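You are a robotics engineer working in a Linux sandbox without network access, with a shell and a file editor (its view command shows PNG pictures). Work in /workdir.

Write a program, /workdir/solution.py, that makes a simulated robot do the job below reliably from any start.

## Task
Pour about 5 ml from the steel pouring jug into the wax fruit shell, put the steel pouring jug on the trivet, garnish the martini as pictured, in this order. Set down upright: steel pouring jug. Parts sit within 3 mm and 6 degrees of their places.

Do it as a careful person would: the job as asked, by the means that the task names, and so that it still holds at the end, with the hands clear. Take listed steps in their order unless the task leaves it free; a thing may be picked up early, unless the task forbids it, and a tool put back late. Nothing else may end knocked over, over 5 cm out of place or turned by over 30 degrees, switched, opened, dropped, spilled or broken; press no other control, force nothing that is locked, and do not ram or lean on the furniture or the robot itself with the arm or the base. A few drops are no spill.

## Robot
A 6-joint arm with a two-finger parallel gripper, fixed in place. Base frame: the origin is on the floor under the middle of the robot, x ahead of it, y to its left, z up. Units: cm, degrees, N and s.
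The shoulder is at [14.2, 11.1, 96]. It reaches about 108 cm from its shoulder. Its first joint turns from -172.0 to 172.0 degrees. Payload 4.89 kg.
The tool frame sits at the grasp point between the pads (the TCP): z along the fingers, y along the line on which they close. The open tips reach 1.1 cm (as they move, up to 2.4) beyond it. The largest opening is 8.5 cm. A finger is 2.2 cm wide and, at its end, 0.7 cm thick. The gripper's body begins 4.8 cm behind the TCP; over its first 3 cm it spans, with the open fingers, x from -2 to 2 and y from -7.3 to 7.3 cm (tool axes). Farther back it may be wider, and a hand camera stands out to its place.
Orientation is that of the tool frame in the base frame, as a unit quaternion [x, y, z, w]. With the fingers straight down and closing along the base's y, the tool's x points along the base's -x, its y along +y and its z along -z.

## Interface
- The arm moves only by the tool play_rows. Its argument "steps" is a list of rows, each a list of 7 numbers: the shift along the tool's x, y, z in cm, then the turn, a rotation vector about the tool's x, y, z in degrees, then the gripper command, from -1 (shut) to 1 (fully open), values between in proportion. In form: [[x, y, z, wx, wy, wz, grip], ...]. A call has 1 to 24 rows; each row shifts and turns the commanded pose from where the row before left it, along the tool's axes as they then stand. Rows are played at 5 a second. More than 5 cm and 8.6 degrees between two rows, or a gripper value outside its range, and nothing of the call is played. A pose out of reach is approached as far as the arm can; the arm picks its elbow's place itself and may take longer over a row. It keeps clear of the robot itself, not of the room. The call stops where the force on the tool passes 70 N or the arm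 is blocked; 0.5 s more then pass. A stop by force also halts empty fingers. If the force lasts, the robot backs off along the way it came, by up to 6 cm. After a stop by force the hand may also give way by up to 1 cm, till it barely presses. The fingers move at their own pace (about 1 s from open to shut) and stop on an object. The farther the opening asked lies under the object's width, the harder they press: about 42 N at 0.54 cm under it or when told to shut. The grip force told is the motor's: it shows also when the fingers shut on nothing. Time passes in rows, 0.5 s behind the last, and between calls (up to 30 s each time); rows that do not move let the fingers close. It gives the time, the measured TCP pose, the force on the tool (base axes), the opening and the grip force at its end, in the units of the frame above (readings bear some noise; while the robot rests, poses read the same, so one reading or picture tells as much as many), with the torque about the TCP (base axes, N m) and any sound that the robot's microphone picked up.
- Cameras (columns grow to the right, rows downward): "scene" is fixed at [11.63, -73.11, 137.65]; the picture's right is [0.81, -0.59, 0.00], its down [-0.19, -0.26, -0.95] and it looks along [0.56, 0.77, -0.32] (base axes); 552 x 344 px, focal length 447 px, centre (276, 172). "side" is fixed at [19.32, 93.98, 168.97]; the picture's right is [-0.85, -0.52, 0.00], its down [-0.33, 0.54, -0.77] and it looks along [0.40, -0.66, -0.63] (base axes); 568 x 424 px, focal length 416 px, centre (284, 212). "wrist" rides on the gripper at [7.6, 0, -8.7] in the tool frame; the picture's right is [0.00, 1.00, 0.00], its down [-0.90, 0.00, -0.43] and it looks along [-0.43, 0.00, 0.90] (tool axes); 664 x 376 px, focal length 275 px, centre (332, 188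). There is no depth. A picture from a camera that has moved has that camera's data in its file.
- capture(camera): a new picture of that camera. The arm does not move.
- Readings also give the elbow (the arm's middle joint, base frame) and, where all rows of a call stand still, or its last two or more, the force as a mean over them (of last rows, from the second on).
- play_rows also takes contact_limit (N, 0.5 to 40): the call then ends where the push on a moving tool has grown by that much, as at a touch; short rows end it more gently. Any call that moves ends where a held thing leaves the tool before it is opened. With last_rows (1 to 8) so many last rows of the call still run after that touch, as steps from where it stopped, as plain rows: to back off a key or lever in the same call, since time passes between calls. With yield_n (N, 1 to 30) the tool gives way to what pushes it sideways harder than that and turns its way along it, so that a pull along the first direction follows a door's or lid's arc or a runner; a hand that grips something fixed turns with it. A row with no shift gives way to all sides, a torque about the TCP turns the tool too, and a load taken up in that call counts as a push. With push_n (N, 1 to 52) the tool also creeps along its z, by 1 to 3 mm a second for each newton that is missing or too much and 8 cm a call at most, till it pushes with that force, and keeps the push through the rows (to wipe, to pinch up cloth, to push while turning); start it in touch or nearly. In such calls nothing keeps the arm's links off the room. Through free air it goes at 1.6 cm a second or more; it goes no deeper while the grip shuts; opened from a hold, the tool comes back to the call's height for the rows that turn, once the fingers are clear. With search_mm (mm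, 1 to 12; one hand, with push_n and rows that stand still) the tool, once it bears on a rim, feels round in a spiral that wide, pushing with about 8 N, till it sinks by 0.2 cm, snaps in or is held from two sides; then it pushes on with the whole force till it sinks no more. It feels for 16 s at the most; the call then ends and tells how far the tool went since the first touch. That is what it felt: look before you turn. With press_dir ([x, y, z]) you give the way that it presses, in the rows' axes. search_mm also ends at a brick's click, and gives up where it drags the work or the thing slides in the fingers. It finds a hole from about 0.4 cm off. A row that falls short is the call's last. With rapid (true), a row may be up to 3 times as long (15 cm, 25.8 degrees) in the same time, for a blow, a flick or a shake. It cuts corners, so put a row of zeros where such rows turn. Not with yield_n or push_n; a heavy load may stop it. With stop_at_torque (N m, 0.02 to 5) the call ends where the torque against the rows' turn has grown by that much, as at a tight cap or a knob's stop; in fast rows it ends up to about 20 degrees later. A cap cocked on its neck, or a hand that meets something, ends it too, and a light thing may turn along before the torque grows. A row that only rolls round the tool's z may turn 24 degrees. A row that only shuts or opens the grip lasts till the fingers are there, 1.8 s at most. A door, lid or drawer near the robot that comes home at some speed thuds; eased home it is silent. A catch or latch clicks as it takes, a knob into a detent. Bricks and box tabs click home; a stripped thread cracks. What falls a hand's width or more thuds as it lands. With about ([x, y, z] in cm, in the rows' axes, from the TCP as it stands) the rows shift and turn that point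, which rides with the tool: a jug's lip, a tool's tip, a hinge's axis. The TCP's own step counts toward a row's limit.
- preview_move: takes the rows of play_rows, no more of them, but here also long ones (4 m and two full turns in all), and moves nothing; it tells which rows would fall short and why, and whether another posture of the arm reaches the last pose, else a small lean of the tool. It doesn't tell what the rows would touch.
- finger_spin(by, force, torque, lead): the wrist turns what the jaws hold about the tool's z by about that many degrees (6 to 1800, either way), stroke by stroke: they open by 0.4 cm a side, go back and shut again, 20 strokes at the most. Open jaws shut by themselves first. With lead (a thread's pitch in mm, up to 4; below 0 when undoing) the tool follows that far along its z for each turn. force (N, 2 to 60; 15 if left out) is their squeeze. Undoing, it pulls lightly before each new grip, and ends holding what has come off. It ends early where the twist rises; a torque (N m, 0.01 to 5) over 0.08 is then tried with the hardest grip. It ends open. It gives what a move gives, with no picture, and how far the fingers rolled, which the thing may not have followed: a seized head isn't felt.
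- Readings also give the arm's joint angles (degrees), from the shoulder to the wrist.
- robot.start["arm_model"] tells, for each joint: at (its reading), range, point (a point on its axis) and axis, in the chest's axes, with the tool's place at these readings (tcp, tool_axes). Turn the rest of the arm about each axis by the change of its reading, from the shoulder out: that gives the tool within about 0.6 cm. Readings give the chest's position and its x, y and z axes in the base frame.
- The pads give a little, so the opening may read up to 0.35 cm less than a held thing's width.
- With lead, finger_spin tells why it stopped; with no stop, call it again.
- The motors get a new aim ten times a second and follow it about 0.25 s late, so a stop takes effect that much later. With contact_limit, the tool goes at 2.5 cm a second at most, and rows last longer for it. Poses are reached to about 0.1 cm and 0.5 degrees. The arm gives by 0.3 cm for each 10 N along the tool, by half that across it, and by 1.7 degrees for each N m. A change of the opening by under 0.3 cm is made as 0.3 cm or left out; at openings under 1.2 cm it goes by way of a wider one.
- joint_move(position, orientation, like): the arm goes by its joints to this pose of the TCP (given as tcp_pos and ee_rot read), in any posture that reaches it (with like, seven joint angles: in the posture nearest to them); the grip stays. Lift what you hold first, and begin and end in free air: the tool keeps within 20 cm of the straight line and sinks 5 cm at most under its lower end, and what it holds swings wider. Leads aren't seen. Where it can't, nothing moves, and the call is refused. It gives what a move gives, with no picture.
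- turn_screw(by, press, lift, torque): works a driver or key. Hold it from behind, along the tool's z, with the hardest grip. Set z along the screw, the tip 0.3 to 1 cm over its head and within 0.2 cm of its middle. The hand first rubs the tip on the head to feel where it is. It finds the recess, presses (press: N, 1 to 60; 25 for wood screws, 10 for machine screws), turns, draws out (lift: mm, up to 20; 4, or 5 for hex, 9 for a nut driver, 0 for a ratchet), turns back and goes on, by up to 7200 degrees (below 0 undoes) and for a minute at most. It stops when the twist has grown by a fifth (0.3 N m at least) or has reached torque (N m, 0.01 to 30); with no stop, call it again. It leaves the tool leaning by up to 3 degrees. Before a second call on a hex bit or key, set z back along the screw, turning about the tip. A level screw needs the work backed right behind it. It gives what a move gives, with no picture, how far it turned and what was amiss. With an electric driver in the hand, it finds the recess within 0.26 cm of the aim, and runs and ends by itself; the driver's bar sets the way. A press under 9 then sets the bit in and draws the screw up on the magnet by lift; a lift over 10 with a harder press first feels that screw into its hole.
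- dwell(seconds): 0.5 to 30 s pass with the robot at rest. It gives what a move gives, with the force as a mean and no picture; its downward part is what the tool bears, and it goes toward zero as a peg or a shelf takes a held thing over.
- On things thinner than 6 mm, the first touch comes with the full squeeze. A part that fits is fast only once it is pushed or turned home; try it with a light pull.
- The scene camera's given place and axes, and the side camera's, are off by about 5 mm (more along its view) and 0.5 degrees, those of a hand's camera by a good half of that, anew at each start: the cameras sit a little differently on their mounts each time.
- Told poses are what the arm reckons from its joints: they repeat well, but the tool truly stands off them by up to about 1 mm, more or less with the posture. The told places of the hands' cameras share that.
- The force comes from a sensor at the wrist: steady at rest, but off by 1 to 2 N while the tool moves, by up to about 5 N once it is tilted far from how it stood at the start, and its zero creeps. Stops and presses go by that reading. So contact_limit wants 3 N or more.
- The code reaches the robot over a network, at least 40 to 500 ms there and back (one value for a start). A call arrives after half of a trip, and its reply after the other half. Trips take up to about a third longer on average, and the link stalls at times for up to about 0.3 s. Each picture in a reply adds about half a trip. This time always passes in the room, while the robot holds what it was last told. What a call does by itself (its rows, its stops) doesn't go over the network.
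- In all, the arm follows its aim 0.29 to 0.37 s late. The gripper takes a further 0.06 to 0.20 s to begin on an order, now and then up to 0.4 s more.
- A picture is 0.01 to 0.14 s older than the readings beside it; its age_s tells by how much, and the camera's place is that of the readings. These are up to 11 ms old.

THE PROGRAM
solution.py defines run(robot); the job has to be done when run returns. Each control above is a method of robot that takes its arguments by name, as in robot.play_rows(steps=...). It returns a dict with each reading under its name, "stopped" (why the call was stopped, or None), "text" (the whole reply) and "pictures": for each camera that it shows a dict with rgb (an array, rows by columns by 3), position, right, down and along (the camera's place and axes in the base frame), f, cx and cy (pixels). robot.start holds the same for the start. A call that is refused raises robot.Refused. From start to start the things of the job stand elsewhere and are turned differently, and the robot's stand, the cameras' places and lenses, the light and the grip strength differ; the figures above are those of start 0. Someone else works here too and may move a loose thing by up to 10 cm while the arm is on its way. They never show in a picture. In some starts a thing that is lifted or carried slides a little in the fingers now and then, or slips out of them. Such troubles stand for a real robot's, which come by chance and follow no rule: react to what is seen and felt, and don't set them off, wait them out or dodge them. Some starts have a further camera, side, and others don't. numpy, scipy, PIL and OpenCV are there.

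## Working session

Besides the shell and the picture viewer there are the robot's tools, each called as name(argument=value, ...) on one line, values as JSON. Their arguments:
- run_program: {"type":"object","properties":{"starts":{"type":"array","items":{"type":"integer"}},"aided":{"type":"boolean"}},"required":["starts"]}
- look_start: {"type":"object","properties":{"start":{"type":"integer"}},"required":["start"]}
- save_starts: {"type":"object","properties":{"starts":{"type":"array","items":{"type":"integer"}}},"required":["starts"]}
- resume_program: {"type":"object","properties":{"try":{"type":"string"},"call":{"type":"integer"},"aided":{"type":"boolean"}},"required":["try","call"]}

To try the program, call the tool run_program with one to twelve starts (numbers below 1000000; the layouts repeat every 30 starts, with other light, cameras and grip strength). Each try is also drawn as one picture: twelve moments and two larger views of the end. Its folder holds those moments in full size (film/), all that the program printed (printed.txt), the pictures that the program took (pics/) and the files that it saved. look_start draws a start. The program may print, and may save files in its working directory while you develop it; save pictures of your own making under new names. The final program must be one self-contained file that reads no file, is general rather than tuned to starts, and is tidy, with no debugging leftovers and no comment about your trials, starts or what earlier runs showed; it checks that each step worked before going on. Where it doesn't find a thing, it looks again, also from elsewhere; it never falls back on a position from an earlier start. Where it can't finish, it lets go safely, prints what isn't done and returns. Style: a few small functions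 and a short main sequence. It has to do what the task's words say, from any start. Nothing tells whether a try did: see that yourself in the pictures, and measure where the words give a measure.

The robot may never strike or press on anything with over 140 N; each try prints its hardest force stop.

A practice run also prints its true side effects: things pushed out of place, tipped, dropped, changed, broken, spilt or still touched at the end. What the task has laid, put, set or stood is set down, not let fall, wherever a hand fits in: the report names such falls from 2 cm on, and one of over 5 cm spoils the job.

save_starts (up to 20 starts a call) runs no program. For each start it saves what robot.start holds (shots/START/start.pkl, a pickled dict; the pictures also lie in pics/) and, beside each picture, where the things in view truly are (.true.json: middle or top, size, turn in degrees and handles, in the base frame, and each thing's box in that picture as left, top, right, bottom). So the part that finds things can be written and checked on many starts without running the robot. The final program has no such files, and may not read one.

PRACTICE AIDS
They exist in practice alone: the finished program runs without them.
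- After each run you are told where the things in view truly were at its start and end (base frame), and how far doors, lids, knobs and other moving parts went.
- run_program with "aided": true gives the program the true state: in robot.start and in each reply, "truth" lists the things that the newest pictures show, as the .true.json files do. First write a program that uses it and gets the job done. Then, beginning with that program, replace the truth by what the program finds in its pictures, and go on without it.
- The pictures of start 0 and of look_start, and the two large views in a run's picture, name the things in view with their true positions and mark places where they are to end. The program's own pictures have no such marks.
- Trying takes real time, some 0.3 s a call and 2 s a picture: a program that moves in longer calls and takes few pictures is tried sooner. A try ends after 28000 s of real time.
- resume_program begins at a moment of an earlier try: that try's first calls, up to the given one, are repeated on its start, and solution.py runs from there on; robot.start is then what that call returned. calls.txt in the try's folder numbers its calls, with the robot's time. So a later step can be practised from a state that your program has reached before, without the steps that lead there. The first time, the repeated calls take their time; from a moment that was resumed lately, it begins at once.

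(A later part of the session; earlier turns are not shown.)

```bash
cd /workdir && wc -l src/*.py && cat build.sh && cat src/10*.py src/20*.py
```

```text
  101 src/10_geom.py
  109 src/20_arm.py
  186 src/25_vision.py
  193 src/30_things.py
  132 src/40_hand.py
  164 src/50_find.py
  184 src/60_place.py
  109 src/70_pour.py
   26 src/80_main.py
 1204 total
#!/bin/sh
cd /workdir; cat src/[1-8]*.py dev/spy.py "$@" > solution.py
import copy
import functools
import itertools
from dataclasses import dataclass

import cv2
import numpy as np
from scipy import ndimage, optimize
from scipy.spatial.transform import Rotation

# ---------------------------------------------------------------- geometry (cm, degrees, 4 x 4 poses)

X, Y, Z = np.eye(3)


def unit(v):
    v = np.asarray(v, float)
    return v / np.maximum(np.linalg.norm(v, axis=-1, keepdims=True), 1e-9)


def pose(p=(0, 0, 0), R=np.eye(3)):
    T = np.eye(4)
    T[:3, :3], T[:3, 3] = R, p
    return T


def shift(x=0., y=0., z=0.):
    return pose((x, y, z))


def turn(axis, degrees=1.):
    return pose(R=cv2.Rodrigues(np.radians(np.asarray(axis, float) * degrees))[0])


def nudge(step):
    """The pose of a shift followed by a rotation vector."""
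    return pose(step[:3]) @ turn(step[3:6])


def step_of(T):
    return np.r_[T[:3, 3], Rotation.from_matrix(T[:3, :3]).as_rotvec(degrees=True)]


def inv(T):
    return pose(-T[:3, :3].T @ T[:3, 3], T[:3, :3].T)


def apply(T, points):
    return np.asarray(points, float) @ T[:3, :3].T + T[:3, 3]


def wrap(angle, period=360.):
    return (angle + period / 2) % period - period / 2


def bearing(v):
    return np.degrees(np.arctan2(v[1], v[0]))


def tilt_of(T):
    return np.degrees(np.arccos(np.clip(T[2, 2], -1, 1)))


def ring(radius, z=0., centre=(0, 0), n=48):
    a = np.linspace(0, 2 * np.pi, n, endpoint=False)
    return np.c_[centre[0] + radius * np.cos(a), centre[1] + radius * np.sin(a), np.full(n, z)]


def lathe(*profile, n=32):
    """Rings of the given (radius, z)."""
    return np.vstack([ring(radius, z, n=n) for radius, z in profile])


def block(xs, ys, zs):
    return np.array(list(itertools.product(xs, ys, zs)), float)


def balls(a, b, radius, end_radius=None):
    """A row of spheres (x, y, z, r) from a to b."""
    n = int(np.linalg.norm(np.subtract(b, a)) / max(radius, .5)) + 2
    return np.linspace([*a, radius], [*b, end_radius or radius], n)


def carried(T, spheres):
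    return np.c_[apply(T, spheres[:, :3]), spheres[:, 3]]


def line(A, B, pace=1., extra_turn=0., eased=False):
    """Poses from A to B, one for each row; the turn about the vertical may go the other way round."""
    q = Rotation.from_matrix((B @ inv(A))[:3, :3]).as_quat()
    spin = wrap(2 * np.degrees(np.arctan2(q[2], q[3]))) + extra_turn
    rest = step_of(inv(turn(Z, spin) @ A) @ B)[3:]
    rows = max(np.linalg.norm((B - A)[:3, 3]) / 4.5, np.hypot(spin, np.linalg.norm(rest)) / 7.6) / pace
    shares = np.linspace(0, 1, int(rows * (1.6 if eased else 1)) + 2)[1:]
    return [pose(A[:3, 3] + s * (B - A)[:3, 3], (turn(Z, spin * s) @ A @ turn(rest, s))[:3, :3])
            for s in (np.sin(shares * np.pi / 2) ** 2 if eased else shares)]


def apart(A, B):
    """The distance and the angle between two poses."""
    return np.linalg.norm(step_of(inv(A) @ B).reshape(2, 3), axis=1)


# ---------------------------------------------------------------- the arm's build

SHOULDER, UPPER_ARM, FOREARM, WRIST_SIDE, WRIST_STEP, HAND = np.array([6., 0, 96]), 42.5, 39.2, 13.4, 10., 24.2
JOINT_RANGE = np.array([[-160, -80, 16, -58, 16, -168], [160, 100, 152, 250, 164, 168]])
FULL_OPEN, TABLE = 8.5, 90.
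FINGERS_DOWN = turn(Y, 180)


def joints(T):
    """The joint angles for a tool pose, elbow up; None if it is out of reach."""
    w = T[:3, 3] - HAND * T[:3, 2] - SHOULDER
    if np.hypot(w[0], w[1]) < 22:
        return None
    base = np.arctan2(w[1], w[0]) - np.arcsin(WRIST_SIDE / np.hypot(w[0], w[1]))
    c, s = np.cos(base), np.sin(base)
    x, z, w = np.array([T[:3, 0], T[:3, 2], w]) @ [[c, -s, 0], [s, c, 0], [0, 0, 1]]
    pitch = np.arctan2(-z[0], -z[2])
    u = np.array([np.cos(pitch), 0, -np.sin(pitch)])
    j = w - WRIST_STEP * u
    c = (j[0] ** 2 + j[2] ** 2 - UPPER_ARM ** 2 - FOREARM ** 2) / (2 * UPPER_ARM * FOREARM)
    if abs(c) > 1:
        return None
    elbow = np.arccos(c)
    lift = np.arctan2(j[0], j[2]) - np.arctan2(FOREARM * np.sin(elbow), UPPER_ARM + FOREARM * c)
    roll = np.arctan2(np.linalg.det([x, u, z]), -x @ u)
    q = np.degrees([base, lift, elbow, lift + elbow - pitch, np.arccos(np.clip(z[1], -1, 1)), roll])
    return q if ((q > JOINT_RANGE[0]) & (q < JOINT_RANGE[1])).all() else None


def effort(A, B):
    """How far the joints turn between two tool poses, in whole turns."""
    a, b = joints(A), joints(B)
    return 1. if a is None or b is None else abs(a - b).max() / 360


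def links(q):
    """The poses of the elbow and of the first wrist joint."""
    elbow = pose(SHOULDER) @ turn(Z, q[0]) @ turn(Y, q[1]) @ shift(z=UPPER_ARM) @ turn(Y, q[2])
    return elbow, elbow @ shift(z=FOREARM) @ turn(Y, -q[3])


def tip_reach(opening):
    """How far the finger tips lie beyond the TCP."""
    return np.sqrt(5.7 ** 2 - (opening / 2 - .6) ** 2) - 3.3


FOREARM_BALLS = balls((0, .7, 0), (0, .7, FOREARM), 6.5, 5.5)
WRIST_BALLS = np.vstack([balls((0, -1, 0), (0, WRIST_SIDE, 0), 5.5), balls((-3, WRIST_SIDE, 0), (WRIST_STEP, WRIST_SIDE, 0), 5.3)])
BODY_BALLS = np.vstack([balls((0, 0, -12), (0, 0, -27), 4.4), balls((0, -2, -6.8), (0, 2, -6.8), 2.4),
                        balls((-4.4, 0, -9.9), (-4.4, 0, -11), 2.2), balls((4, 0, -12), (7, 0, -10.5), 1.2),
                        balls((8.2, -.6, -10.1), (8.2, .6, -10.1), 2.3)])


@functools.cache
def hand_balls(opening):
    tip, y = tip_reach(opening), opening / 2
    finger = np.vstack([balls((x, y + .38, tip - .38), (x, y + .55, tip - 3.6), .4, .58) for x in (-.7, .7)] +
                       [balls((x, y + 1.3, tip - 4.6), (x, y * .55 + 3.4, tip - 6.2), 1.3) for x in (-.8, .8)] +
                       [balls((0, y * .55 + 3.6, tip - 6.4), (0, y * .2 + 4.8, -8.6), 1.9)] +
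                       [balls((x, y + .8, tip - 4.8), (x, 1.3, -7.5), 1.) for x in (-1, 1)])
    return np.vstack([BODY_BALLS, finger, finger * [1, -1, 1, 1]])


def slab(half_x, half_y, bottom, top, centre=(0, 0)):
    return [*centre, half_x, half_y, .01, .01, bottom, top]


def cone(bottom_radius, top_radius, bottom, top, centre=(0, 0)):
    return [*centre, 0, 0, bottom_radius, top_radius, bottom, top]


def skin(solids):
    """Points on slabs and cones, as spheres of no size."""
    rings = [(ring(r0 + s * (r1 - r0), z0 + s * (z1 - z0), n=16 if r1 > 1 else 5), a, b, x, y)
             for x, y, a, b, r0, r1, z0, z1 in solids for s in np.linspace(0, 1, int((z1 - z0) / 2.5) + 2)]
    points = np.vstack([p + np.sign(p) * [a, b, 0] + [x, y, 0] for p, a, b, x, y in rings])
    return np.c_[points, np.zeros(len(points))]


class Space:
    """The table and the solids on it, given as (pose, solids) pairs."""

    def __init__(self, placed, table=TABLE):
        self.table = table
        frames = np.array([inv(T @ shift(*solid[:2])) for T, solids in placed for solid in solids]).reshape(-1, 4, 4)
        self.turns, self.shifts = frames[:, :3, :3], frames[:, :3, 3:]
        self.sizes = np.reshape([solid[2:] for _, solids in placed for solid in solids], (-1, 6)).T[:, :, None]

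    def gap(self, spheres):
        x, y, z = (self.turns @ spheres[:, :3].T + self.shifts).transpose(1, 0, 2)
        a, b, r0, r1, z0, z1 = self.sizes
        level, flare = z.clip(z0, z1), (r1 - r0) / (z1 - z0)
        side = (np.hypot((abs(x) - a).clip(0), (abs(y) - b).clip(0)) - r0 - flare * (level - z0)) / np.hypot(1, flare)
        distance = np.hypot(side.clip(0), z - level).min(0, initial=99)
        return (np.minimum(distance, spheres[:, 2] - self.table) - spheres[:, 3]).min()

    def room(self, T, opening, load=np.zeros((0, 4))):
        """How clear the arm and its load are at a tool pose, of the solids and of the robot itself."""
        q = joints(T)
        if q is None:
            return -9.
        elbow, wrist = links(q)
        hand = carried(T, np.vstack([hand_balls(round(opening, 1)), load]))
        x, y, z = apply(inv(elbow), hand[:, :3]).T
        from_forearm = (np.sqrt(x ** 2 + y ** 2 + (z - z.clip(0, FOREARM)) ** 2) - hand[:, 3]).min() - 5.5
        from_mast = apply(elbow, WRIST_SIDE * Y)[0] + 12
        return min(from_forearm, from_mast, self.gap(np.vstack([carried(elbow, FOREARM_BALLS), carried(wrist, WRIST_BALLS), hand])))
```

```bash
cd /workdir && cat src/25*.py src/30*.py
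```

```text
# ---------------------------------------------------------------- pictures and outline fitting

MOUNT = pose((7.62, 0, -8.64), np.array([[0, 1, 0], [-.9028, 0, -.4301], [-.4301, 0, .9028]]).T)
SHADES = dict(  # weights of the logarithms of red, green and blue
    dark=(-.33, -.33, -.33), light=(.33, .33, .33), pale=(-.6, .1, .9), grey=(-1.1, 0, 1.3), steel=(-1, -.2, .7), black=(-.6, -.3, .3),
    pink=(1.6, -3.4, 1.8), mint=(-1.2, 1.9, -.6), green=(-.9, 1.3, -.4), yellow=(.5, .5, -1), red=(.9, -.9, 0), brown=(.1, -.9, .3),
    violet=(.3, -1.5, 1.2), straw=(-2.4, 3.3, -.7))


def sample(image, uv):
    """Interpolated picture values at pixel places of any shape."""
    flat = uv.reshape(-1, 2).astype(np.float32)
    padded = np.vstack([flat, np.zeros((512 - len(flat) % 512, 2), np.float32)]).reshape(-1, 512, 2)
    values = cv2.remap(image, padded, None, cv2.INTER_LINEAR, borderMode=cv2.BORDER_REPLICATE)
    return values.reshape(-1, *image.shape[2:])[:len(flat)].reshape(uv.shape[:-1] + image.shape[2:])


def told_tool(picture):
    """The tool pose that goes with a wrist picture."""
    axes = np.array([picture["right"], picture["down"], picture["along"]]).T
    return pose(picture["position"], Rotation.from_matrix(axes).as_matrix()) @ inv(MOUNT)


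def finger_pieces(opening):
    """Convex pieces that cover the fingers in a wrist picture."""
    tip, y = tip_reach(opening), opening / 2
    pad = block((-1.12, 1.12), (y, y + .75), (tip - 3.8, tip))
    back = np.vstack([block((-.8, .8), (y + .7, y + 1.3), (tip - 4, tip - .6)), block((-1, 1), (y, y + 2.4), (tip - 5, tip - 3.8))])
    link = np.vstack([block((-2, 2), (y + .2, y + 2.9), (tip - 5.5, tip - 3.7)), block((-2, 2), (y * .4, y * .5 + 5.2), (-7.4, -6))])
    body = block((-2, 2), (-4, 4), (-7.4, -4.8))
    return [piece * [1, side, 1] for piece in (pad, back, link) for side in (1, -1)] + [body]


class View:
    """A wrist picture, the pose of the tool that took it and the mask of what the hand leaves free."""

    def __init__(self, picture, tool, opening, mount):
        self.tool, self.f, self.centre = tool, picture["f"], np.array([picture["cx"], picture["cy"]]) - .5
        self.log, self.shades, self.floor = np.log(picture["rgb"].astype(np.float32) + 12), {}, 0.
        self.remount(mount)
        self.free = np.pad(np.ones(np.subtract(self.log.shape[:2], 6), np.float32), 3)
        self.free = self.behind(tool, finger_pieces(opening)).free

    def remount(self, mount):
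        self.mount, self.camera = mount, self.tool @ mount

    def behind(self, T, pieces):
        """The same view without what some convex pieces hide."""
        view, cover = copy.copy(self), np.zeros_like(self.free)
        for piece in pieces:
            cv2.fillConvexPoly(cover, cv2.convexHull(self.project(apply(T, piece)).round().astype(np.int32)), 1)
        view.free = self.free * (1 - cv2.dilate(cover, np.ones((5, 5))))
        return view

    def project(self, points, camera=None):
        q = apply(inv(self.camera if camera is None else camera), points)
        return q[..., :2] / np.maximum(q[..., 2:], .5) * self.f + self.centre

    def shade(self, name, blur=.7):
        key = name.strip("±_"), blur
        if key not in self.shades:
            self.shades[key] = cv2.GaussianBlur(self.log @ np.float32(SHADES[key[0]]), None, blur)
        return self.shades[key]


def moved(T, looks):
    return [(shade, [apply(T, piece) for piece in pieces]) for shade, pieces in looks]


def outline(view, T, pieces, spacing, covers):
    """Points (in the thing's frame), outward picture normals and pixels along the outline of a union of convex pieces."""
    hulls, points, normals, owners = [], [], [], []
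    for k, piece in enumerate([*pieces, *covers]):
        uv = view.project(apply(T, piece)).astype(np.float32)
        order = cv2.convexHull(uv, returnPoints=False)[:, 0]
        order = np.r_[order, order[0]]
        sides = np.diff(uv[order], axis=0)
        run = np.r_[0, np.cumsum(np.linalg.norm(sides, axis=1))]
        at = np.linspace(0, run[-1], int(np.clip(run[-1] / spacing, 8, 300)), endpoint=False) + 1e-3
        side_normals = unit(sides[:, ::-1] * [1, -1])
        hulls.append((side_normals, np.sum(side_normals * uv[order[:-1]], 1)))
        points.append(np.array([np.interp(at, run, c) for c in piece[order].T]).T)
        normals.append(side_normals[np.searchsorted(run, at).clip(1, len(sides)) - 1])
        owners.append(np.full(len(at), k))
    points, normals, owners = map(np.concatenate, (points, normals, owners))
    uv = view.project(apply(T, points))
    shown = (owners < len(pieces)) & (apply(T, points)[:, 2] > view.floor)
    for k, (side_normals, offsets) in enumerate(hulls):
        shown &= (owners == k) | ((uv @ side_normals.T - offsets).max(1) > .3)
    return points[shown], normals[shown], uv[shown]


def edges(view, T, looks, spacing=2.5, masked=True):
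    """For each look (shade, pieces) of a thing that shows: its number, its shade and its outline.

    A shade with ± may be stronger or weaker than its background; one with _ lies behind the first look."""
    for k, (shade, pieces) in enumerate(looks):
        found = outline(view, T, pieces, spacing, looks[0][1] * ("_" in shade))
        shown = sample(view.free, found[2]) > (.9 if masked else -1)
        if shown.sum() > 2:
            yield k, shade, *(part[shown] for part in found)


def edge_offsets(view, shade, normals, uv, reach):
    """How far along each normal the nearest strong edge lies, and how clear it is (0 to 1)."""
    steps = np.arange(-reach - 1, reach + 1.01, .5)
    places = uv[:, None] + steps[:, None] * normals[:, None]
    profile = ndimage.uniform_filter1d(sample(view.shade(shade), places), 3, axis=0, mode="nearest")
    drop = (profile[:, :-4] - profile[:, 4:]) * (sample(view.free, places[:, 2:-2]) > .9)
    drop, steps = abs(drop) if "±" in shade else drop, steps[2:-2]
    best = (drop * np.exp(-.5 * (steps / reach) ** 2))[:, 1:-1].argmax(1) + 1
    left, peak, right = (drop[np.arange(len(uv)), best + k] for k in (-1, 0, 1))
    fine = .25 * (right - left) / np.maximum(2 * peak - left - right, 1e-6)
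    return steps[best] + fine.clip(-.5, .5), np.clip(peak / .12 - .15, 0, 1) * (abs(fine) < .5)


def motion(project):
    """Pixel motion per unit of each of the six pose steps."""
    return (np.stack([project(D) for D in SMALL_STEPS], -1) - project(np.eye(4))[..., None]) * 1e2


SMALL_STEPS = [nudge(step) for step in np.eye(6) * 1e-2]


def refine(looks, T, views, slack, reaches=(5, 4, 3, 2, 2), mount_slack=None):
    """Fit a thing's pose to the edges in the views; slack is how far it may move along and about its own axes.

    With mount_slack the views' camera may move on the hand, too. Gives the share of the outline on edges and the pose."""
    start, mount, swell = T, views[0].mount, np.eye(len(looks))
    prior = 1 / np.maximum(np.r_[slack, mount_slack or [0] * 6, [.15] * len(looks)], 1e-4) ** 2
    for reach in reaches:
        rows, found = [], []
        for view in views:
            for k, shade, points, normals, uv in edges(view, T, looks):
                by_thing = motion(lambda D: view.project(apply(T @ D, points)))
                by_mount = motion(lambda D: view.project(apply(T, points), view.tool @ D @ view.mount)) if mount_slack else 0 * by_thing
                rows.append(np.c_[np.einsum("nk,nkj->nj", normals, np.dstack([by_thing, by_mount])), swell[[k] * len(uv)]])
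                found.append(edge_offsets(view, shade, normals, uv, reach))
        if not rows:
            return 0., start
        rows, (offsets, clear) = np.vstack(rows), np.hstack(found)
        so_far = np.r_[step_of(inv(start) @ T), step_of(views[0].mount @ inv(mount)), [0] * len(looks)]
        step = np.zeros(len(prior))
        for scale in reach * np.array([.7, .5, .4, .35, .35]):
            weights = clear / (1 + ((offsets - rows @ step) / scale) ** 2) ** 2
            step = np.linalg.solve(rows.T * weights @ rows + np.diag(prior), rows.T @ (weights * offsets) - prior * so_far)
        T = T @ nudge(step[:6])
        for view in views if mount_slack else ():
            view.remount(nudge(step[6:12]) @ view.mount)
    return np.sum(clear * (abs(offsets - rows @ step) < 1.2)) / (len(clear) + 15), T


def scan(looks, T, views, offsets, blur):
    """Score a pose at each world offset by the edges along its outline. Gives the best score and pose."""
    total, count = np.zeros((2, len(offsets)))
    for view in views:
        if sample(view.free, view.project(apply(T, looks[0][1][0]).mean(0) + offsets)).any() or len(views) < 4:
            for _, shade, points, normals, _ in edges(view, T, looks, 3 * blur, masked=False):
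                uv, image = view.project(apply(T, points) + offsets[:, None]), view.shade(shade, blur * .7)
                drop, seen = sample(image, uv - blur * normals) - sample(image, uv + blur * normals), sample(view.free, uv)
                total += (np.tanh((abs(drop) - .03 if "±" in shade else drop) / .15) * seen).sum(1)
                count += seen.sum(1) * .8 + .2 * len(points)
    scores = total / (count + 15)
    return scores.max(), pose(offsets[scores.argmax()]) @ T


def best(scored, count=1):
    return sorted(scored, key=lambda pair: -pair[0])[:count]


def lattice(reach, step, axes=(X, Y)):
    """Offsets within a reach along some axes."""
    steps = np.array(list(itertools.product(np.arange(-(reach // step), reach // step + 1) * step, repeat=len(axes))))
    return steps[np.linalg.norm(steps, axis=1) <= reach] @ np.array(axes)


def mount_by_pads(view):
    """The camera's place on the hand, from where it sees the open pads."""
    face = np.array([[x * side, 4.29, z] for x, z in ((1.12, -2.7), (1.12, .7), (.79, 1.11)) for side in (1, -1)])
    pad = np.vstack([face, face + [0, .11, 0]])
    looks, bare = [("dark", [pad, pad * [1, -1, 1]])], copy.copy(view)
    bare.free = np.float32(np.indices(view.free.shape)[0] < view.project(apply(view.tool, [1.1, 4.3, -2.1]))[1])
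    guess = scan(looks, view.tool, [bare], lattice(1.1, .15, (X, Y, Z)), 2)[1]
    return inv(refine(looks, guess, [bare], [.3, .3, .3, 0, 0, 0])[1]) @ view.tool @ view.mount


# ---------------------------------------------------------------- the things, each in a frame at the middle of its foot

@dataclass(eq=False)
class Thing:
    name: str
    solids: list                # slabs and cones that cover it
    middle: tuple = (0, 0, 0)   # the point to look at
    looks: list = ()            # (shade, convex pieces) pairs
    side_looks: list = ()       # the same when it lies or is seen from the side, where they differ
    held_looks: list = ()       # the same when it is in the hand
    yaws: list = (0,)           # the turns that tell its upright poses apart
    falls: list = ()            # the ways it lies when it has fallen over
    slack: tuple = (0, 0, 5)    # how freely it tilts and turns when upright
    play: tuple = (.1, .03, .1, .5, 2, .5)  # how freely it shifts and turns between the pads
    sunk: float = 0.            # how much of its foot a slot may hide
    size: float = 2.            # about half its width
    grips: list = ()            # (cost, tool pose, width)
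    seat: "Seat" = None         # where it belongs
    seated: bool = False
    place: np.ndarray = None    # its pose in the room or, once seated, on its base
    sure: bool = False          # whether a close look has borne the pose out

    @property
    def pose(self):
        return self.seat.base.pose @ self.place if self.seated else self.place

    @pose.setter
    def pose(self, T):
        self.place = inv(self.seat.base.pose) @ T if self.seated else T

    def mark_seated(self, seated):
        T, self.seated = self.pose, seated
        self.pose = T

    def centre(self):
        return apply(self.pose, self.middle)

    def pieces(self):
        return [skin([solid])[:, :3] for solid in self.solids]


@dataclass
class Seat:
    base: Thing
    mouth: np.ndarray       # a thing's pose on the base as it begins to enter
    depth: float
    period: int = 15        # the turn after which it sits the same
    askew: float = 0.       # the cost of setting it down at other turns; 0 if it doesn't go in then

    def pose(self, yaw=0., height=0.):
        """The thing's pose at a height over its seat."""
        return self.base.pose @ self.mouth @ turn(Z, yaw) @ shift(z=height - self.depth)

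    def yaws(self):
        misses = {yaw: abs(wrap(yaw, self.period)) for yaw in ALL_ROUND}
        return [(self.askew * (miss > 0) * (1 + miss / 90), yaw) for yaw, miss in misses.items() if self.askew or not miss]


def grips(point, width, azimuths, leans, *depths, ideal=0.):
    """Ways to hold a thing with the finger tips a depth beyond a point, deep ones preferred; a positive lean raises the camera."""
    return [(abs(lean - ideal) / 40 + 3 * (max(depths) - depth),
             pose(point) @ turn(Z, azimuth) @ FINGERS_DOWN @ turn(Y, lean) @ shift(z=depth - tip_reach(width)), width)
            for azimuth in azimuths for lean in leans for depth in depths]


def petals(count, foot, reach, top):
    oval = ring(1, n=14)
    along = (1 + oval[:, 0]) / 2
    petal = np.c_[.1 + (reach - .1) * along, .54 * oval[:, 1], foot + (top - foot) * along]
    return [apply(turn(Z, 360 / count * k), petal) for k in range(count)]


def swirl_lobes():
    profile = (1.53, 0), (1.7, .3), (1.66, .85), (1.18, 1.38), (.3, 2), (0, 2), (0, 0)
    lobe = np.array([apply(turn(Z, angle - 13 * z), [radius * share, 0, z])
                     for radius, z in profile for angle, share in ((-22.5, .83), (-8, .96), (0, 1), (8, .96), (22.5, .83))])
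    return [apply(turn(Z, 45 * k), lobe) for k in range(8)]


def uneven_ring(radii, z):
    return ring(np.interp(np.linspace(0, len(radii), 48, endpoint=False), range(len(radii)), radii, period=len(radii)), z)


def rounded_plate(half_x, half_y, radius, z):
    corner = ring(radius, z, n=24)
    return corner + np.sign(corner[:, :2].round(6)) @ [[half_x - radius, 0, 0], [0, half_y - radius, 0]]


ALL_ROUND = range(0, 360, 15)
LIP = np.array([6., 0, 15.5])
BOARD_TOP, GARNISH_TOP, MARTINI_TOP, TRIVET_TOP, WICK_TOP = 1.8, 1.4, 15.9, 1.8, 8.4
JUG_RIM = "steel", [np.vstack([ring(5.2, 15.5, n=96), LIP + [0, .33, 0], LIP - [0, .33, 0]])]
MARTINI_FOOT = "±light", [lathe((3.7, 0), (3.7, .25), n=64)]
SHELL_WALL = np.array([2.1, 2.04, 2, 2.1, 2.07, 2.22, 2.23, 2.05, 2.15, 2.16, 2.17, 2.11, 2.15, 2.17, 2.17, 2.13])
SHELL_MOUTH = np.array([1.47, 1.47, 1.42, 1.42, 1.47, 1.42, 1.26, 1.5, 1.43, 1.35, 1.34, 1.35, 1.35, 1.41, 1.41, 1.45])

jug = Thing(
    "steel pouring jug", [cone(5.2, 5.2, 0, 15.5), cone(.5, 1.4, 12.5, 15.5, (4.6, 0)), slab(2.3, 1.2, 3.2, 14.3, (-7.4, 0))], (0, 0, 15.5),
    [JUG_RIM, ("±steel", [np.array([[x, y, z] for x, z in ((-5.6, 13.8), (-7.4, 14.25), (-8.9, 13)) for y in (-1.2, 1.2)])])],
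    held_looks=[JUG_RIM, ("yellow", [ring(4.95, .9)])], yaws=range(0, 360, 6), play=(.15, .05, .1, 1, 1.5, 2), size=6,
    grips=[grip for side in (1, -1) for grip in grips(apply(turn(Z, side * 133), (5.1, 0, 13.8)), .6, [side * 223], [30], 1.9)])
shell = Thing(
    "wax fruit shell", [cone(1.7, 2.2, 0, 2.1)], (0, 0, 2),
    [("grey", [np.vstack([uneven_ring(SHELL_WALL * share, z) for share, z in ((.75, .2), (.91, .8), (1, 1.5), (1, 1.98))])]),
     ("dark", [uneven_ring(SHELL_MOUTH, 2.07)])],
    yaws=range(0, 360, 20), grips=grips((0, 0, 1.5), 4.2, ALL_ROUND, (0, -10, 10), .3))
trivet = Thing("trivet", [cone(9, 9, 0, TRIVET_TOP)], (0, 0, TRIVET_TOP), [("steel", [lathe((8.9, .9), (8.9, TRIVET_TOP))])], slack=(0, 0, 0), size=9)
board = Thing(
    "serving board", [slab(12, 7, 0, BOARD_TOP)], (0, 0, BOARD_TOP),
    [("±brown", [rounded_plate(12, 7, 1.5, BOARD_TOP - .07)]), ("dark", [ring(.24, BOARD_TOP - .09, (.82, -4.03), 16)]),
     ("dark", [block((4.88, 10.14), (-4.4, -3.98), [BOARD_TOP - .09])])],
    yaws=range(0, 360, 4), size=10)
martini = Thing(
    "martini candle",
    [cone(3.7, 3.7, 0, .4), cone(.4, .4, 0, 9), cone(.7, 3.8, 8.7, 13.5), cone(3.8, 4.85, 13.5, 16.4), cone(.1, .1, 16, 17.1)], (0, 0, 14),
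    [("light", [ring(4.5, MARTINI_TOP)]), ("dark", [block((-2.88, -2.12), (-2.47, .47), [MARTINI_TOP - .04])]),
     ("dark", [ring(.38, MARTINI_TOP - .04, (-1.2, 2.8), 16)]), ("±dark", [ring(1.6, MARTINI_TOP - .04, (2.4, 0))]),
     ("_yellow", [lathe((.7, 9), (3.87, 13.8))])],
    [("yellow", [lathe((.7, 9), (3.87, 13.8))]), ("_grey", [lathe((3.87, 13.8), (4.6, MARTINI_TOP - .1))])],
    [MARTINI_FOOT], range(0, 360, 10), [turn(Y, 86)], size=5, grips=grips((0, 0, 6), .76, ALL_ROUND, (-56, -62, -68, 70, 80, 90), 1.5, ideal=-64))
shot = Thing(
    "shot glass candle", [cone(1.85, 2.15, 0, 5.75), cone(.1, .1, 5.7, WICK_TOP)], (0, 0, 4.5),
    [("pink", [ring(2.06, 5.7)]), ("_pink", [lathe((1.78, .84), (2.04, 5.4))]), ("mint", [lathe((.105, 5.9), (.105, WICK_TOP - .04), n=8)])],
    [("pink", [lathe((1.78, .84), (2.08, 5.7))])],
    falls=[turn(Y, 86)], slack=(.3, .3, 0), size=2.5, grips=grips((0, 0, 4.6), 4.2, ALL_ROUND, (0, -20, 20, -45, 45, -60, 60, 72, 82), 1.1))
swirl = Thing(
    "wax cream swirl", [cone(1.6, 1.6, 0, .9), cone(1.6, .3, .9, 2)], (0, 0, 1), [("pale", swirl_lobes()), ("dark", [ring(.17, 1.92, n=12)])],
    yaws=(0, 15, 30), falls=[turn(Y, 35) @ turn(Z, roll) for roll in (0, 22)], grips=grips((0, 0, .6), 3.3, ALL_ROUND, (0, -10, 10, -20, 20), .35, .1))
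blossom = Thing(
    "wax jasmine blossom", [cone(.17, .17, 0, 2.6), cone(.4, 1.8, 2.6, 3.4), cone(1.8, 1.3, 3.4, 4)], (0, 0, 3),
    [("grey", petals(6, 2.7, 1.86, 3.45) + [lathe((.2, 2.85), (1.08, 3.8), n=12)]), ("_green", [lathe((.1, 0), (.16, .12), (.16, 2.55), n=12)]),
     ("yellow", [lathe((.37, 3.15), (.18, 3.6), n=12)])],
    yaws=range(0, 60, 15), falls=[turn(Y, tilt) @ turn(Z, roll) for tilt in (43, 65) for roll in (0, 30)], slack=(3, 3, 8), sunk=1.1,
    grips=grips((0, 0, 3.45), 3.5, ALL_ROUND, range(-60, 61, 15), .8, .5, ideal=-20))
sign = Thing(
    "name sign", [slab(2.5, .15, 0, 4)], (0, 0, 2.5), [("black", [block((-2.5, 2.5), (-.15, .15), (0, 4))])],
    yaws=range(0, 180, 12), falls=[turn(X, 90)], slack=(2, .5, 5), sunk=1., size=2.5, grips=grips((0, 0, 2.8), .3, (0, 180), (0, -15, 15, -30, 30), .7))
lime = Thing(
    "wax lime slice", [slab(1.7, .3, 0, 3.4)], (0, 0, 1.7),
    [("green", [apply(shift(z=1.7) @ turn(X, 90), lathe((1.68, -.2), (1.68, .2), (1.45, -.36), (1.45, .36)))])],
    yaws=range(0, 180, 15), falls=[turn(X, 90)], slack=(2, 0, 5), sunk=.7, grips=grips((0, 0, 2.3), .6, (0, 180), (0, -15, 15, -30, 30), .6))
straw = Thing(
    "striped wax straw", [cone(.3, .3, 0, 8)], (0, 0, 5),
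    [("violet", [lathe((.29, 0), (.29, 8), n=12)]), ("red", [lathe((.29, 7.3), (.29, 8), n=12)])],
    falls=[turn(Y, 90)], slack=(2, 2, 0), sunk=1.2, grips=grips((0, 0, 6.2), .6, ALL_ROUND, (0, -20, -45, 15), 1.4, ideal=-15))
garnish_board = Thing(
    "garnish board", [slab(12, 12, 0, GARNISH_TOP)], (0, 0, GARNISH_TOP), [("straw", [rounded_plate(12, 12, 1, GARNISH_TOP)])],
    yaws=range(0, 90, 4), size=12)
leaflet = Thing(
    "leaflet", [slab(7 - .22 * z, 21.2, z, z + 3, (7 + .22 * z, 0)) for z in range(0, 27, 3)], (1, 0, 2),
    [("pale", [apply(turn(Y, 24), block([0], (-21, 21), (0, 29.7)))])], yaws=range(-12, 13, 2), size=12)
workshop = Thing(  # the fittings round the work, from the trivet's place
    "workshop", [slab(13, 20, 0, 14, (11, -33)), slab(40, 20, 0, 3, (0, -30)), slab(10, 20, 0, 24, (24, -15)), slab(10, 99, 0, 80, (42, 50)),
                 slab(7.5, 1.8, 0, 1.6, (.4, 32)), slab(11, 9, 0, 3, (1.5, 108)), slab(20, 20, 0, 16, (24, 137)), slab(20, 20, 0, 6, (9, 147))])

jug.seat = Seat(trivet, shift(z=TRIVET_TOP), 0)
martini.seat = Seat(board, shift(-6, 1, BOARD_TOP), .5, 360, 3)
shot.seat = Seat(board, shift(6, 3, BOARD_TOP), .7)
swirl.seat = Seat(shot, shift(z=WICK_TOP), 2.8)
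blossom.seat = Seat(board, shift(.82, -4.03, BOARD_TOP), 1.2, 60, .3)
sign.seat = Seat(board, shift(7.51, -4.19, BOARD_TOP), 1., 180)
straw.seat = Seat(martini, shift(-1.2, 2.8, MARTINI_TOP), 1.9)
lime.seat = Seat(martini, shift(-2.5, -1, MARTINI_TOP) @ turn(Z, 90), .7, 180)
shell.seat = Seat(martini, shift(2.4, 0, MARTINI_TOP), .5, 360, .2)
GARNISH = [martini, shot, swirl, blossom, sign, straw, lime, shell]
LOOSE = [jug, *GARNISH]
THINGS = LOOSE + [board, trivet, garnish_board, leaflet, workshop]


def space(*without):
    """What the arm must keep clear of; till the tall things are found, that is all up to their height."""
    unseen = [] if jug.sure and martini.sure else [(shift(130, 0, TABLE), [slab(105, 200, 0, 19)])]
    return Space(placed(*without) + unseen)


def placed(*without):
    return [(thing.pose, thing.solids) for thing in THINGS if thing.pose is not None and thing not in without]


def rested(thing, T):
    """A pose of a thing, raised or lowered onto what it would rest on there."""
    if tilt_of(T) > 15:
        lowest = apply(T, np.vstack(thing.pieces()))[:, 2].min()
        return shift(z=np.clip(lowest, TABLE - .2, TABLE + BOARD_TOP) - lowest) @ T
    level, foot = TABLE, np.array([[T[0, 3], T[1, 3], TABLE + .5, 0]])
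    for base, top in ((garnish_board, GARNISH_TOP - thing.sunk), (board, BOARD_TOP), (trivet, TRIVET_TOP)) if thing.seat else ():
        if base.pose is not None and Space([(base.pose, base.solids)], 0).gap(foot) == 0:
            level = TABLE + top
    if thing.seat and thing.seat.base.pose is not None and np.linalg.norm((thing.seat.pose() - T)[:2, 3]) < 1.2:
        level = thing.seat.pose()[2, 3]
    return shift(z=level - T[2, 3]) @ T
```

```bash
cd /workdir && cat src/40*.py src/50*.py
```

```text
# ---------------------------------------------------------------- moving and looking

class Trouble(Exception):
    """A step did not work."""


class Arm:
    """The robot, with what it holds (held) and that thing's pose in the tool frame (hold)."""

    def __init__(self, robot):
        self.robot, self.asked, self.mount, self.held, self.hold = robot, FULL_OPEN, MOUNT, None, None
        self.note(robot.start)
        self.aim = self.tool
        self.picture_offset = pose((self.tool - told_tool(robot.start["pictures"]["wrist"]))[:3, 3])

    def note(self, reading):
        self.reading, self.opening = reading, float(np.clip(reading["opening"], 0, FULL_OPEN))
        self.tool = pose(reading["tcp_pos"], Rotation.from_quat(reading["ee_rot"]).as_matrix())

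    def play(self, path, **options):
        """Follow a list of poses. Tells whether the arm came through without a stop."""
        for part in (path[i:i + 24] for i in range(0, len(path), 24)):
            rows = [[*map(float, step_of(inv(a) @ b)), self.asked / FULL_OPEN * 2 - 1] for a, b in zip([self.aim] + part, part)]
            self.note(self.robot.play_rows(steps=rows, **options))
            if self.reading["stopped"] or "out of reach" in self.reading["text"]:
                self.aim = self.tool
                return False
            lag = step_of(inv(part[-1]) @ self.tool)
            self.aim = part[-1] @ nudge(lag / 4 / max(1, np.linalg.norm(lag[:3])))
        return True

    def move(self, T, pace=1., **options):
        return self.play(line(self.aim, T, pace, eased=True), **options)

    def grip(self, opening):
        self.asked = float(np.clip(opening, 0, FULL_OPEN))
        self.play([self.aim])

    def holds(self):
        return self.held is not None and self.reading["gripper_force"] > 8 and self.opening > max(.1, self.asked + .1)

    def look(self):
        picture = self.robot.capture(camera="wrist")["pictures"]["wrist"]
        view = View(picture, self.picture_offset @ told_tool(picture), self.opening, self.mount)
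        view.held, view.hold = self.held, self.hold
        return view

    def load(self):
        return carried(self.hold, skin(self.held.solids)) if self.held else np.zeros((0, 4))

    def travel(self, T, pace=1.):
        """Go to a pose by a way that is clear."""
        legs = route(self.aim, T, self.opening, self.load(), space(self.held), pace)
        if legs is None:
            raise Trouble("no clear way for the arm")
        if not all(self.play(part) for part in (legs if self.held else [sum(legs, [])])):
            raise Trouble("the arm was held up on its way")


def detours(A, B):
    """Lists of poses to pass between A and B, the plain ones first."""
    def away(T, back, height):
        T = T @ shift(z=-back)
        T = shift(z=max(0, height - T[2, 3])) @ T
        wrist = apply(T, -HAND * Z) - SHOULDER
        return pose(-unit(wrist * [1, 1, 0]) * 1.2 * max(0, np.linalg.norm(wrist) - 86)) @ T
    yield []
    for height, back in itertools.product((0, 101, 106, 112, 118, 125), (0, 5, 11)):
        yield [away(A, back, height), away(B, back, height)]
    dice = np.random.default_rng(0)
    for spread in np.linspace(0, 12, 400):
        first, last = (away(T, dice.choice((0, 3, 6, 12)), 0) for T in (A, B))
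        a, b = (shift(*dice.uniform(-spread, spread, 2)) @ away(T, dice.uniform(0, 8), dice.uniform(95, 122)) for T in (first, last))
        middle = pose(dice.uniform((36, -15, 112), (60, 55, 130)), (a if dice.random() < .5 else b)[:3, :3])
        yield [first, a, b, last] if dice.random() < .5 else [first, a, middle, b, last]


def route(A, B, opening, load, obstacles, pace):
    """Legs (lists of poses) of a clear way from A to B, or None."""
    ends = [obstacles.room(T, opening, load) - .15 for T in (A, B)]

    def clear(T):
        need = min(1.2, *(end + np.linalg.norm((T - P)[:3, 3]) / 12 for end, P in zip(ends, (A, B))))
        return obstacles.room(T, opening, load) > max(need, -5)

    @functools.cache
    def leg(ends_as_bytes):
        a, b = np.frombuffer(ends_as_bytes).reshape(2, 4, 4)
        for extra_turn in (0, 360, -360) if effort(a, b) > .3 else (0,):
            if all(map(clear, line(a, b, .6, extra_turn)[::-1])):
                return line(a, b, pace, extra_turn, eased=len(load) > 0) if apart(a, b).max() > .01 else []

    for between in detours(A, B):
        if all(map(clear, between)):
            legs = list(itertools.takewhile(lambda found: found is not None,
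                                            (leg(np.array(pair).tobytes()) for pair in itertools.pairwise([A, *between, B]))))
            if len(legs) == len(between) + 1:
                return legs


def viewpoints(arm, centre, distance, bearings, subject=None, azimuths=range(0, 360, 30)):
    """Clear tool poses of one orientation that show a point at the given places in the picture (degrees right and down)."""
    obstacles, load, screens = space(arm.held), arm.load(), Space(placed(arm.held, subject, workshop))
    eyes = -apply(MOUNT, unit(np.c_[np.tan(np.radians(bearings)), np.ones(len(bearings))])[:, None] * (distance + np.c_[[0, 3, 7, 12, 20]]))
    options = []
    for azimuth, lean, sway in itertools.product(azimuths, (0, -20, 20, -40, 40), (0, -20, 20, -35, 35)):
        facing = pose(centre) @ turn(Z, azimuth) @ FINGERS_DOWN @ turn(Y, lean) @ turn(X, sway)
        cameras = apply(facing, eyes[:, 0] + MOUNT[:3, 3])
        hidden = np.mean([screens.gap(balls(centre + 2.5 * unit(camera - centre), camera, .8)) < 0 for camera in cameras])
        cost = 3 * effort(arm.aim, facing @ pose(eyes[0, 0])) + (abs(lean) + abs(sway)) / 50 + 4 * hidden
        options += [(cost + 1.3 * k, [facing @ pose(eye) for eye in eyes[:, k]]) for k in range(5)]
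    for _, poses in sorted(options, key=lambda option: option[0]):
        if all(obstacles.room(T, arm.opening, load) > 1.2 for T in poses):
            return poses
    raise Trouble("no place to look from")


def views_from(arm, poses, pace=1.):
    views = []
    for T in poses:
        arm.travel(T, pace)
        views.append(arm.look())
    return views


def views_on_arrival(arm, T, pace=1.):
    """Go to a pose, looking from both sides of it on the way and from the pose itself."""
    obstacles, load = space(arm.held), arm.load()
    sides = sorted((shift(z=1.5) @ T @ shift(-2, side) for side in (-6, 6)), key=lambda P: apart(arm.aim, P)[0])
    return views_from(arm, [P for P in sides if obstacles.room(P, arm.opening, load) > .8] + [T], pace)


# ---------------------------------------------------------------- finding things

CLOSE, WIDE = ((-26, -7), (0, -21), (26, -7)), ((-20, -14), (0, -4), (20, -14))
LEAST_SUPPORT = .33
ROW = {jug: 18, shell: 35, board: 55, garnish_board: 82}    # about how far along the table from the trivet to search first


def ways_to_rest(thing):
    """Upright and fallen: the looks, the turns, the axes along which it may be off and the slack in height, tilt and turn."""
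    upright = thing.looks, [turn(Z, yaw) for yaw in thing.yaws], (X, Y), (0, *thing.slack)
    turns = [turn(Z, heading) @ fall for fall in thing.falls for heading in range(0, 360, 15)]
    return [upright] + [(thing.side_looks or thing.looks, turns, (X, Y, Z), (.4, 6, 6, 8 * (len(thing.falls) > 1)))] * bool(turns)


def unhidden(views, thing, T):
    """The views without what hides a thing at a pose: other things in front of it, and the slot it stands in."""
    centre = apply(T, thing.middle)
    for view in views:
        depth, view = apply(inv(view.camera), centre)[2] + (thing.size > 8) * 30, copy.copy(view)
        view.floor = T[2, 3] + max(thing.sunk, thing.seat.depth * (T[2, 3] > TABLE + 5)) + .15 if thing.sunk and tilt_of(T) < 15 else 0.
        for other in LOOSE:
            P = view.tool @ view.hold if other is view.held else other.pose
            if other is not thing and P is not None:
                pieces = [(piece, apply(inv(view.camera) @ P, piece)[:, 2]) for piece in other.pieces() if apply(P, piece)[:, 2].max() > centre[2]]
                view = view.behind(P, [piece for piece, depths in pieces if depths.min() > .5 and depths.mean() < depth])
        yield view


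def fit(thing, centre, views, step):
    """The support and the pose of the best fit of a thing near a point, in any of its ways to rest."""
    found = []
    for fallen, (looks, turns, axes, slack) in enumerate(ways_to_rest(thing)):
        poses = [rested(thing, pose(centre) @ R @ inv(pose(thing.middle))) for R in turns]
        shown, offsets = list(unhidden(views, thing, poses[0])), lattice(step * (3.1 if fallen else 6.1), step, axes)
        for _, T in best([scan(looks, T, shown, offsets, 3) for T in poses], 3):
            support, T = refine(looks, rested(thing, T), shown, [.4, .4, *slack], (7, 5, 4, 3, 2, 2))
            found.append((support * (1 if not fallen else .95 if tilt_of(T) > 15 else .7), T))
    return best(found)[0]


def refit(thing, views, turning=True):
    """The corrected pose of a thing that should not have moved."""
    looks, _, axes, slack = ways_to_rest(thing)[-1 if tilt_of(thing.pose) > 15 else 0]
    if thing.side_looks and apply(inv(thing.pose), views[-1].camera[:3, 3])[2] < thing.middle[2] + 3:
        looks, turning = thing.side_looks, len(axes) > 2
    views = list(unhidden(views, thing, thing.pose))
    guess = scan(looks, thing.pose, views, lattice(.46, .15, axes), 2)[1]
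    support, T = refine(looks, guess, views, np.multiply([.5, .5, *slack], [.4] * 3 + [.4 * turning] * 3))
    log("refit", thing.name, support, step_of(inv(thing.pose) @ T), len(views))
    if support < LEAST_SUPPORT * .7:
        thing.sure = False
        raise Trouble(f"the {thing.name} is not where it was")
    return T


def sweep(thing, views, middle, reach, count=5):
    """The supports and poses of the likeliest finds of a thing round a point, on the table or on a board."""
    step, blur = (.4, 2) if thing.size < 4 else (.7, 3) if thing.size < 8 else (1, 4)
    offsets = np.vstack([lattice(7, step) + height * Z for height in ((.2, 1.4) if thing in GARNISH else (0,))])
    found, kept, others = [], [], Space(placed(thing, board, garnish_board, trivet), 0)
    for looks, turns, _, _ in ways_to_rest(thing):
        poses = [R @ inv(pose(thing.middle)) for R in turns[::2 if len(turns) < 30 else 3]]
        poses = [shift(z=TABLE - apply(T, np.vstack(thing.pieces()))[:, 2].min()) @ T for T in poses]
        for place in middle * [1, 1, 0] + lattice(reach, 9.8):
            found += best([scan(looks, pose(place) @ T, views, offsets, blur) for T in poses], 2)
    for _, T in best(found, len(found)):
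        centre = apply(T, thing.middle)
        new = all(np.linalg.norm(centre - apply(P, thing.middle)) > 2.5 for _, P in kept)
        if new and len(kept) < count and others.gap(np.r_[centre, 0][None]) > .5:
            kept.append(fit(thing, centre, views, max(.39, step * .8)))
    log("sweep", thing.name, *[np.r_[s, apply(T, thing.middle)] for s, T in best(kept, 2)])
    return [(support, T) for support, T in best(kept, count) if support > LEAST_SUPPORT]


def inspect(arm, thing, T):
    """Look closely at a pose where a thing may be, and take its true one if it is there. Gives the views then."""
    centre, distance = apply(T, thing.middle), 11 + 2.1 * thing.size
    views = views_from(arm, viewpoints(arm, centre, distance, CLOSE, thing))
    support, found = fit(thing, centre, views, distance / 45)
    log("inspect", thing.name, support, found[:3, 3] - T[:3, 3], tilt_of(found))
    thing.sure = support > LEAST_SUPPORT
    if thing.sure:
        thing.pose = found
        return views


def along_table(y):
    return apply(trivet.pose, (-21, y, 0))


def locate(arm, thing):
    """Get a close fix on a thing, searching round its last place and then the whole work area if need be. Gives the close views."""
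    last = along_table(ROW.get(thing, ROW[garnish_board])) if thing.pose is None else np.r_[thing.centre()[:2], TABLE]
    views = thing.pose is not None and inspect(arm, thing, thing.pose)
    row = sorted(map(along_table, range(0, 120, 22)), key=lambda spot: np.linalg.norm(spot - last))
    spots = iter([last, *(last + lattice(11, 11)[[0, 4, 1, 3]]), *row])
    while not views:
        spot = next(spots, None)
        if spot is None:
            raise Trouble(f"the {thing.name} was not found")
        wide = views_from(arm, viewpoints(arm, spot, 26 + 2 * thing.size, WIDE))
        for _, T in sweep(thing, wide, spot, 15, 4)[:2]:
            views = views or inspect(arm, thing, T)
    return views


def spot(thing, views, middle, reach):
    """Take the best find of a thing in some views, if there is a good one."""
    thing.pose = next((T for _, T in sweep(thing, views, middle, reach)), thing.pose)


def remount(arm, views, mount):
    arm.mount = mount
    for view in views:
        view.remount(mount)


def set_by_pads(arm, views):
    remount(arm, views, nudge(np.median([step_of(mount_by_pads(view) @ inv(MOUNT)) for view in views], 0)) @ MOUNT)


def calibrate(arm):
    """Find how the camera is turned on the hand, from views of the serving board from three sides."""
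    locate(arm, board)
    views = [view for azimuth in (330, 90, 210)
             for view in views_from(arm, viewpoints(arm, board.centre(), 24, CLOSE[::2], board, (azimuth, azimuth + 30)))]
    views = list(unhidden(views, board, board.pose))
    support, board.pose = refine(board.looks, board.pose, views, [.3, .3, 0, 0, 0, 2], (6, 4, 3, 3, 2, 2, 2), [.003] * 3 + [.5] * 3)
    log("calibrated", support, step_of(views[0].mount @ inv(MOUNT)))
    if support < LEAST_SUPPORT * 1.4:
        raise Trouble(f"the {board.name} is not where it was")
    arm.mount = views[0].mount


def find_trivet(arm):
    """Find the trivet at the right end of the table, and with it the fittings round the work. Gives the views."""
    views = []
    for x, y in (52, -18), (52, -34), (58, -4), (58, -46):
        views += views_from(arm, [shift(x, y, 127) @ FINGERS_DOWN @ turn(Y, -10)])
        set_by_pads(arm, views)
        for support, T in sweep(trivet, views, np.array([76, -28, 0]), 30)[:1] if len(views) > 1 else ():
            if support > .6:
                trivet.pose, workshop.pose, leaflet.pose = T, T, T @ shift(-4, 63)
                return views
    raise Trouble(f"the {trivet.name} was not found")


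def survey(arm):
    """Find everything, from far and then from nearer."""
    views = find_trivet(arm)[:1] + [views_from(arm, viewpoints(arm, along_table(y), 46, [(0, -10)]))[0] for y in (15, 42, 68, 94)]
    set_by_pads(arm, views)
    spot(leaflet, views, leaflet.centre(), 10)
    for thing in jug, garnish_board, board, shell:
        spot(thing, views, along_table(ROW[thing]), 15)
    if garnish_board.pose is None:
        locate(arm, garnish_board)
    middle = garnish_board.centre()
    views = views[3:] + [view for y in (-5, 9) for view in views_from(arm, viewpoints(arm, middle + y * Y, 36, WIDE[::2]))]
    for thing in martini, shot, lime, straw, sign, swirl, blossom:
        spot(thing, views, middle, 28 if thing is martini else 22)
    for thing in martini, jug, *(thing for thing in GARNISH if thing.pose is None):
        locate(arm, thing)
```

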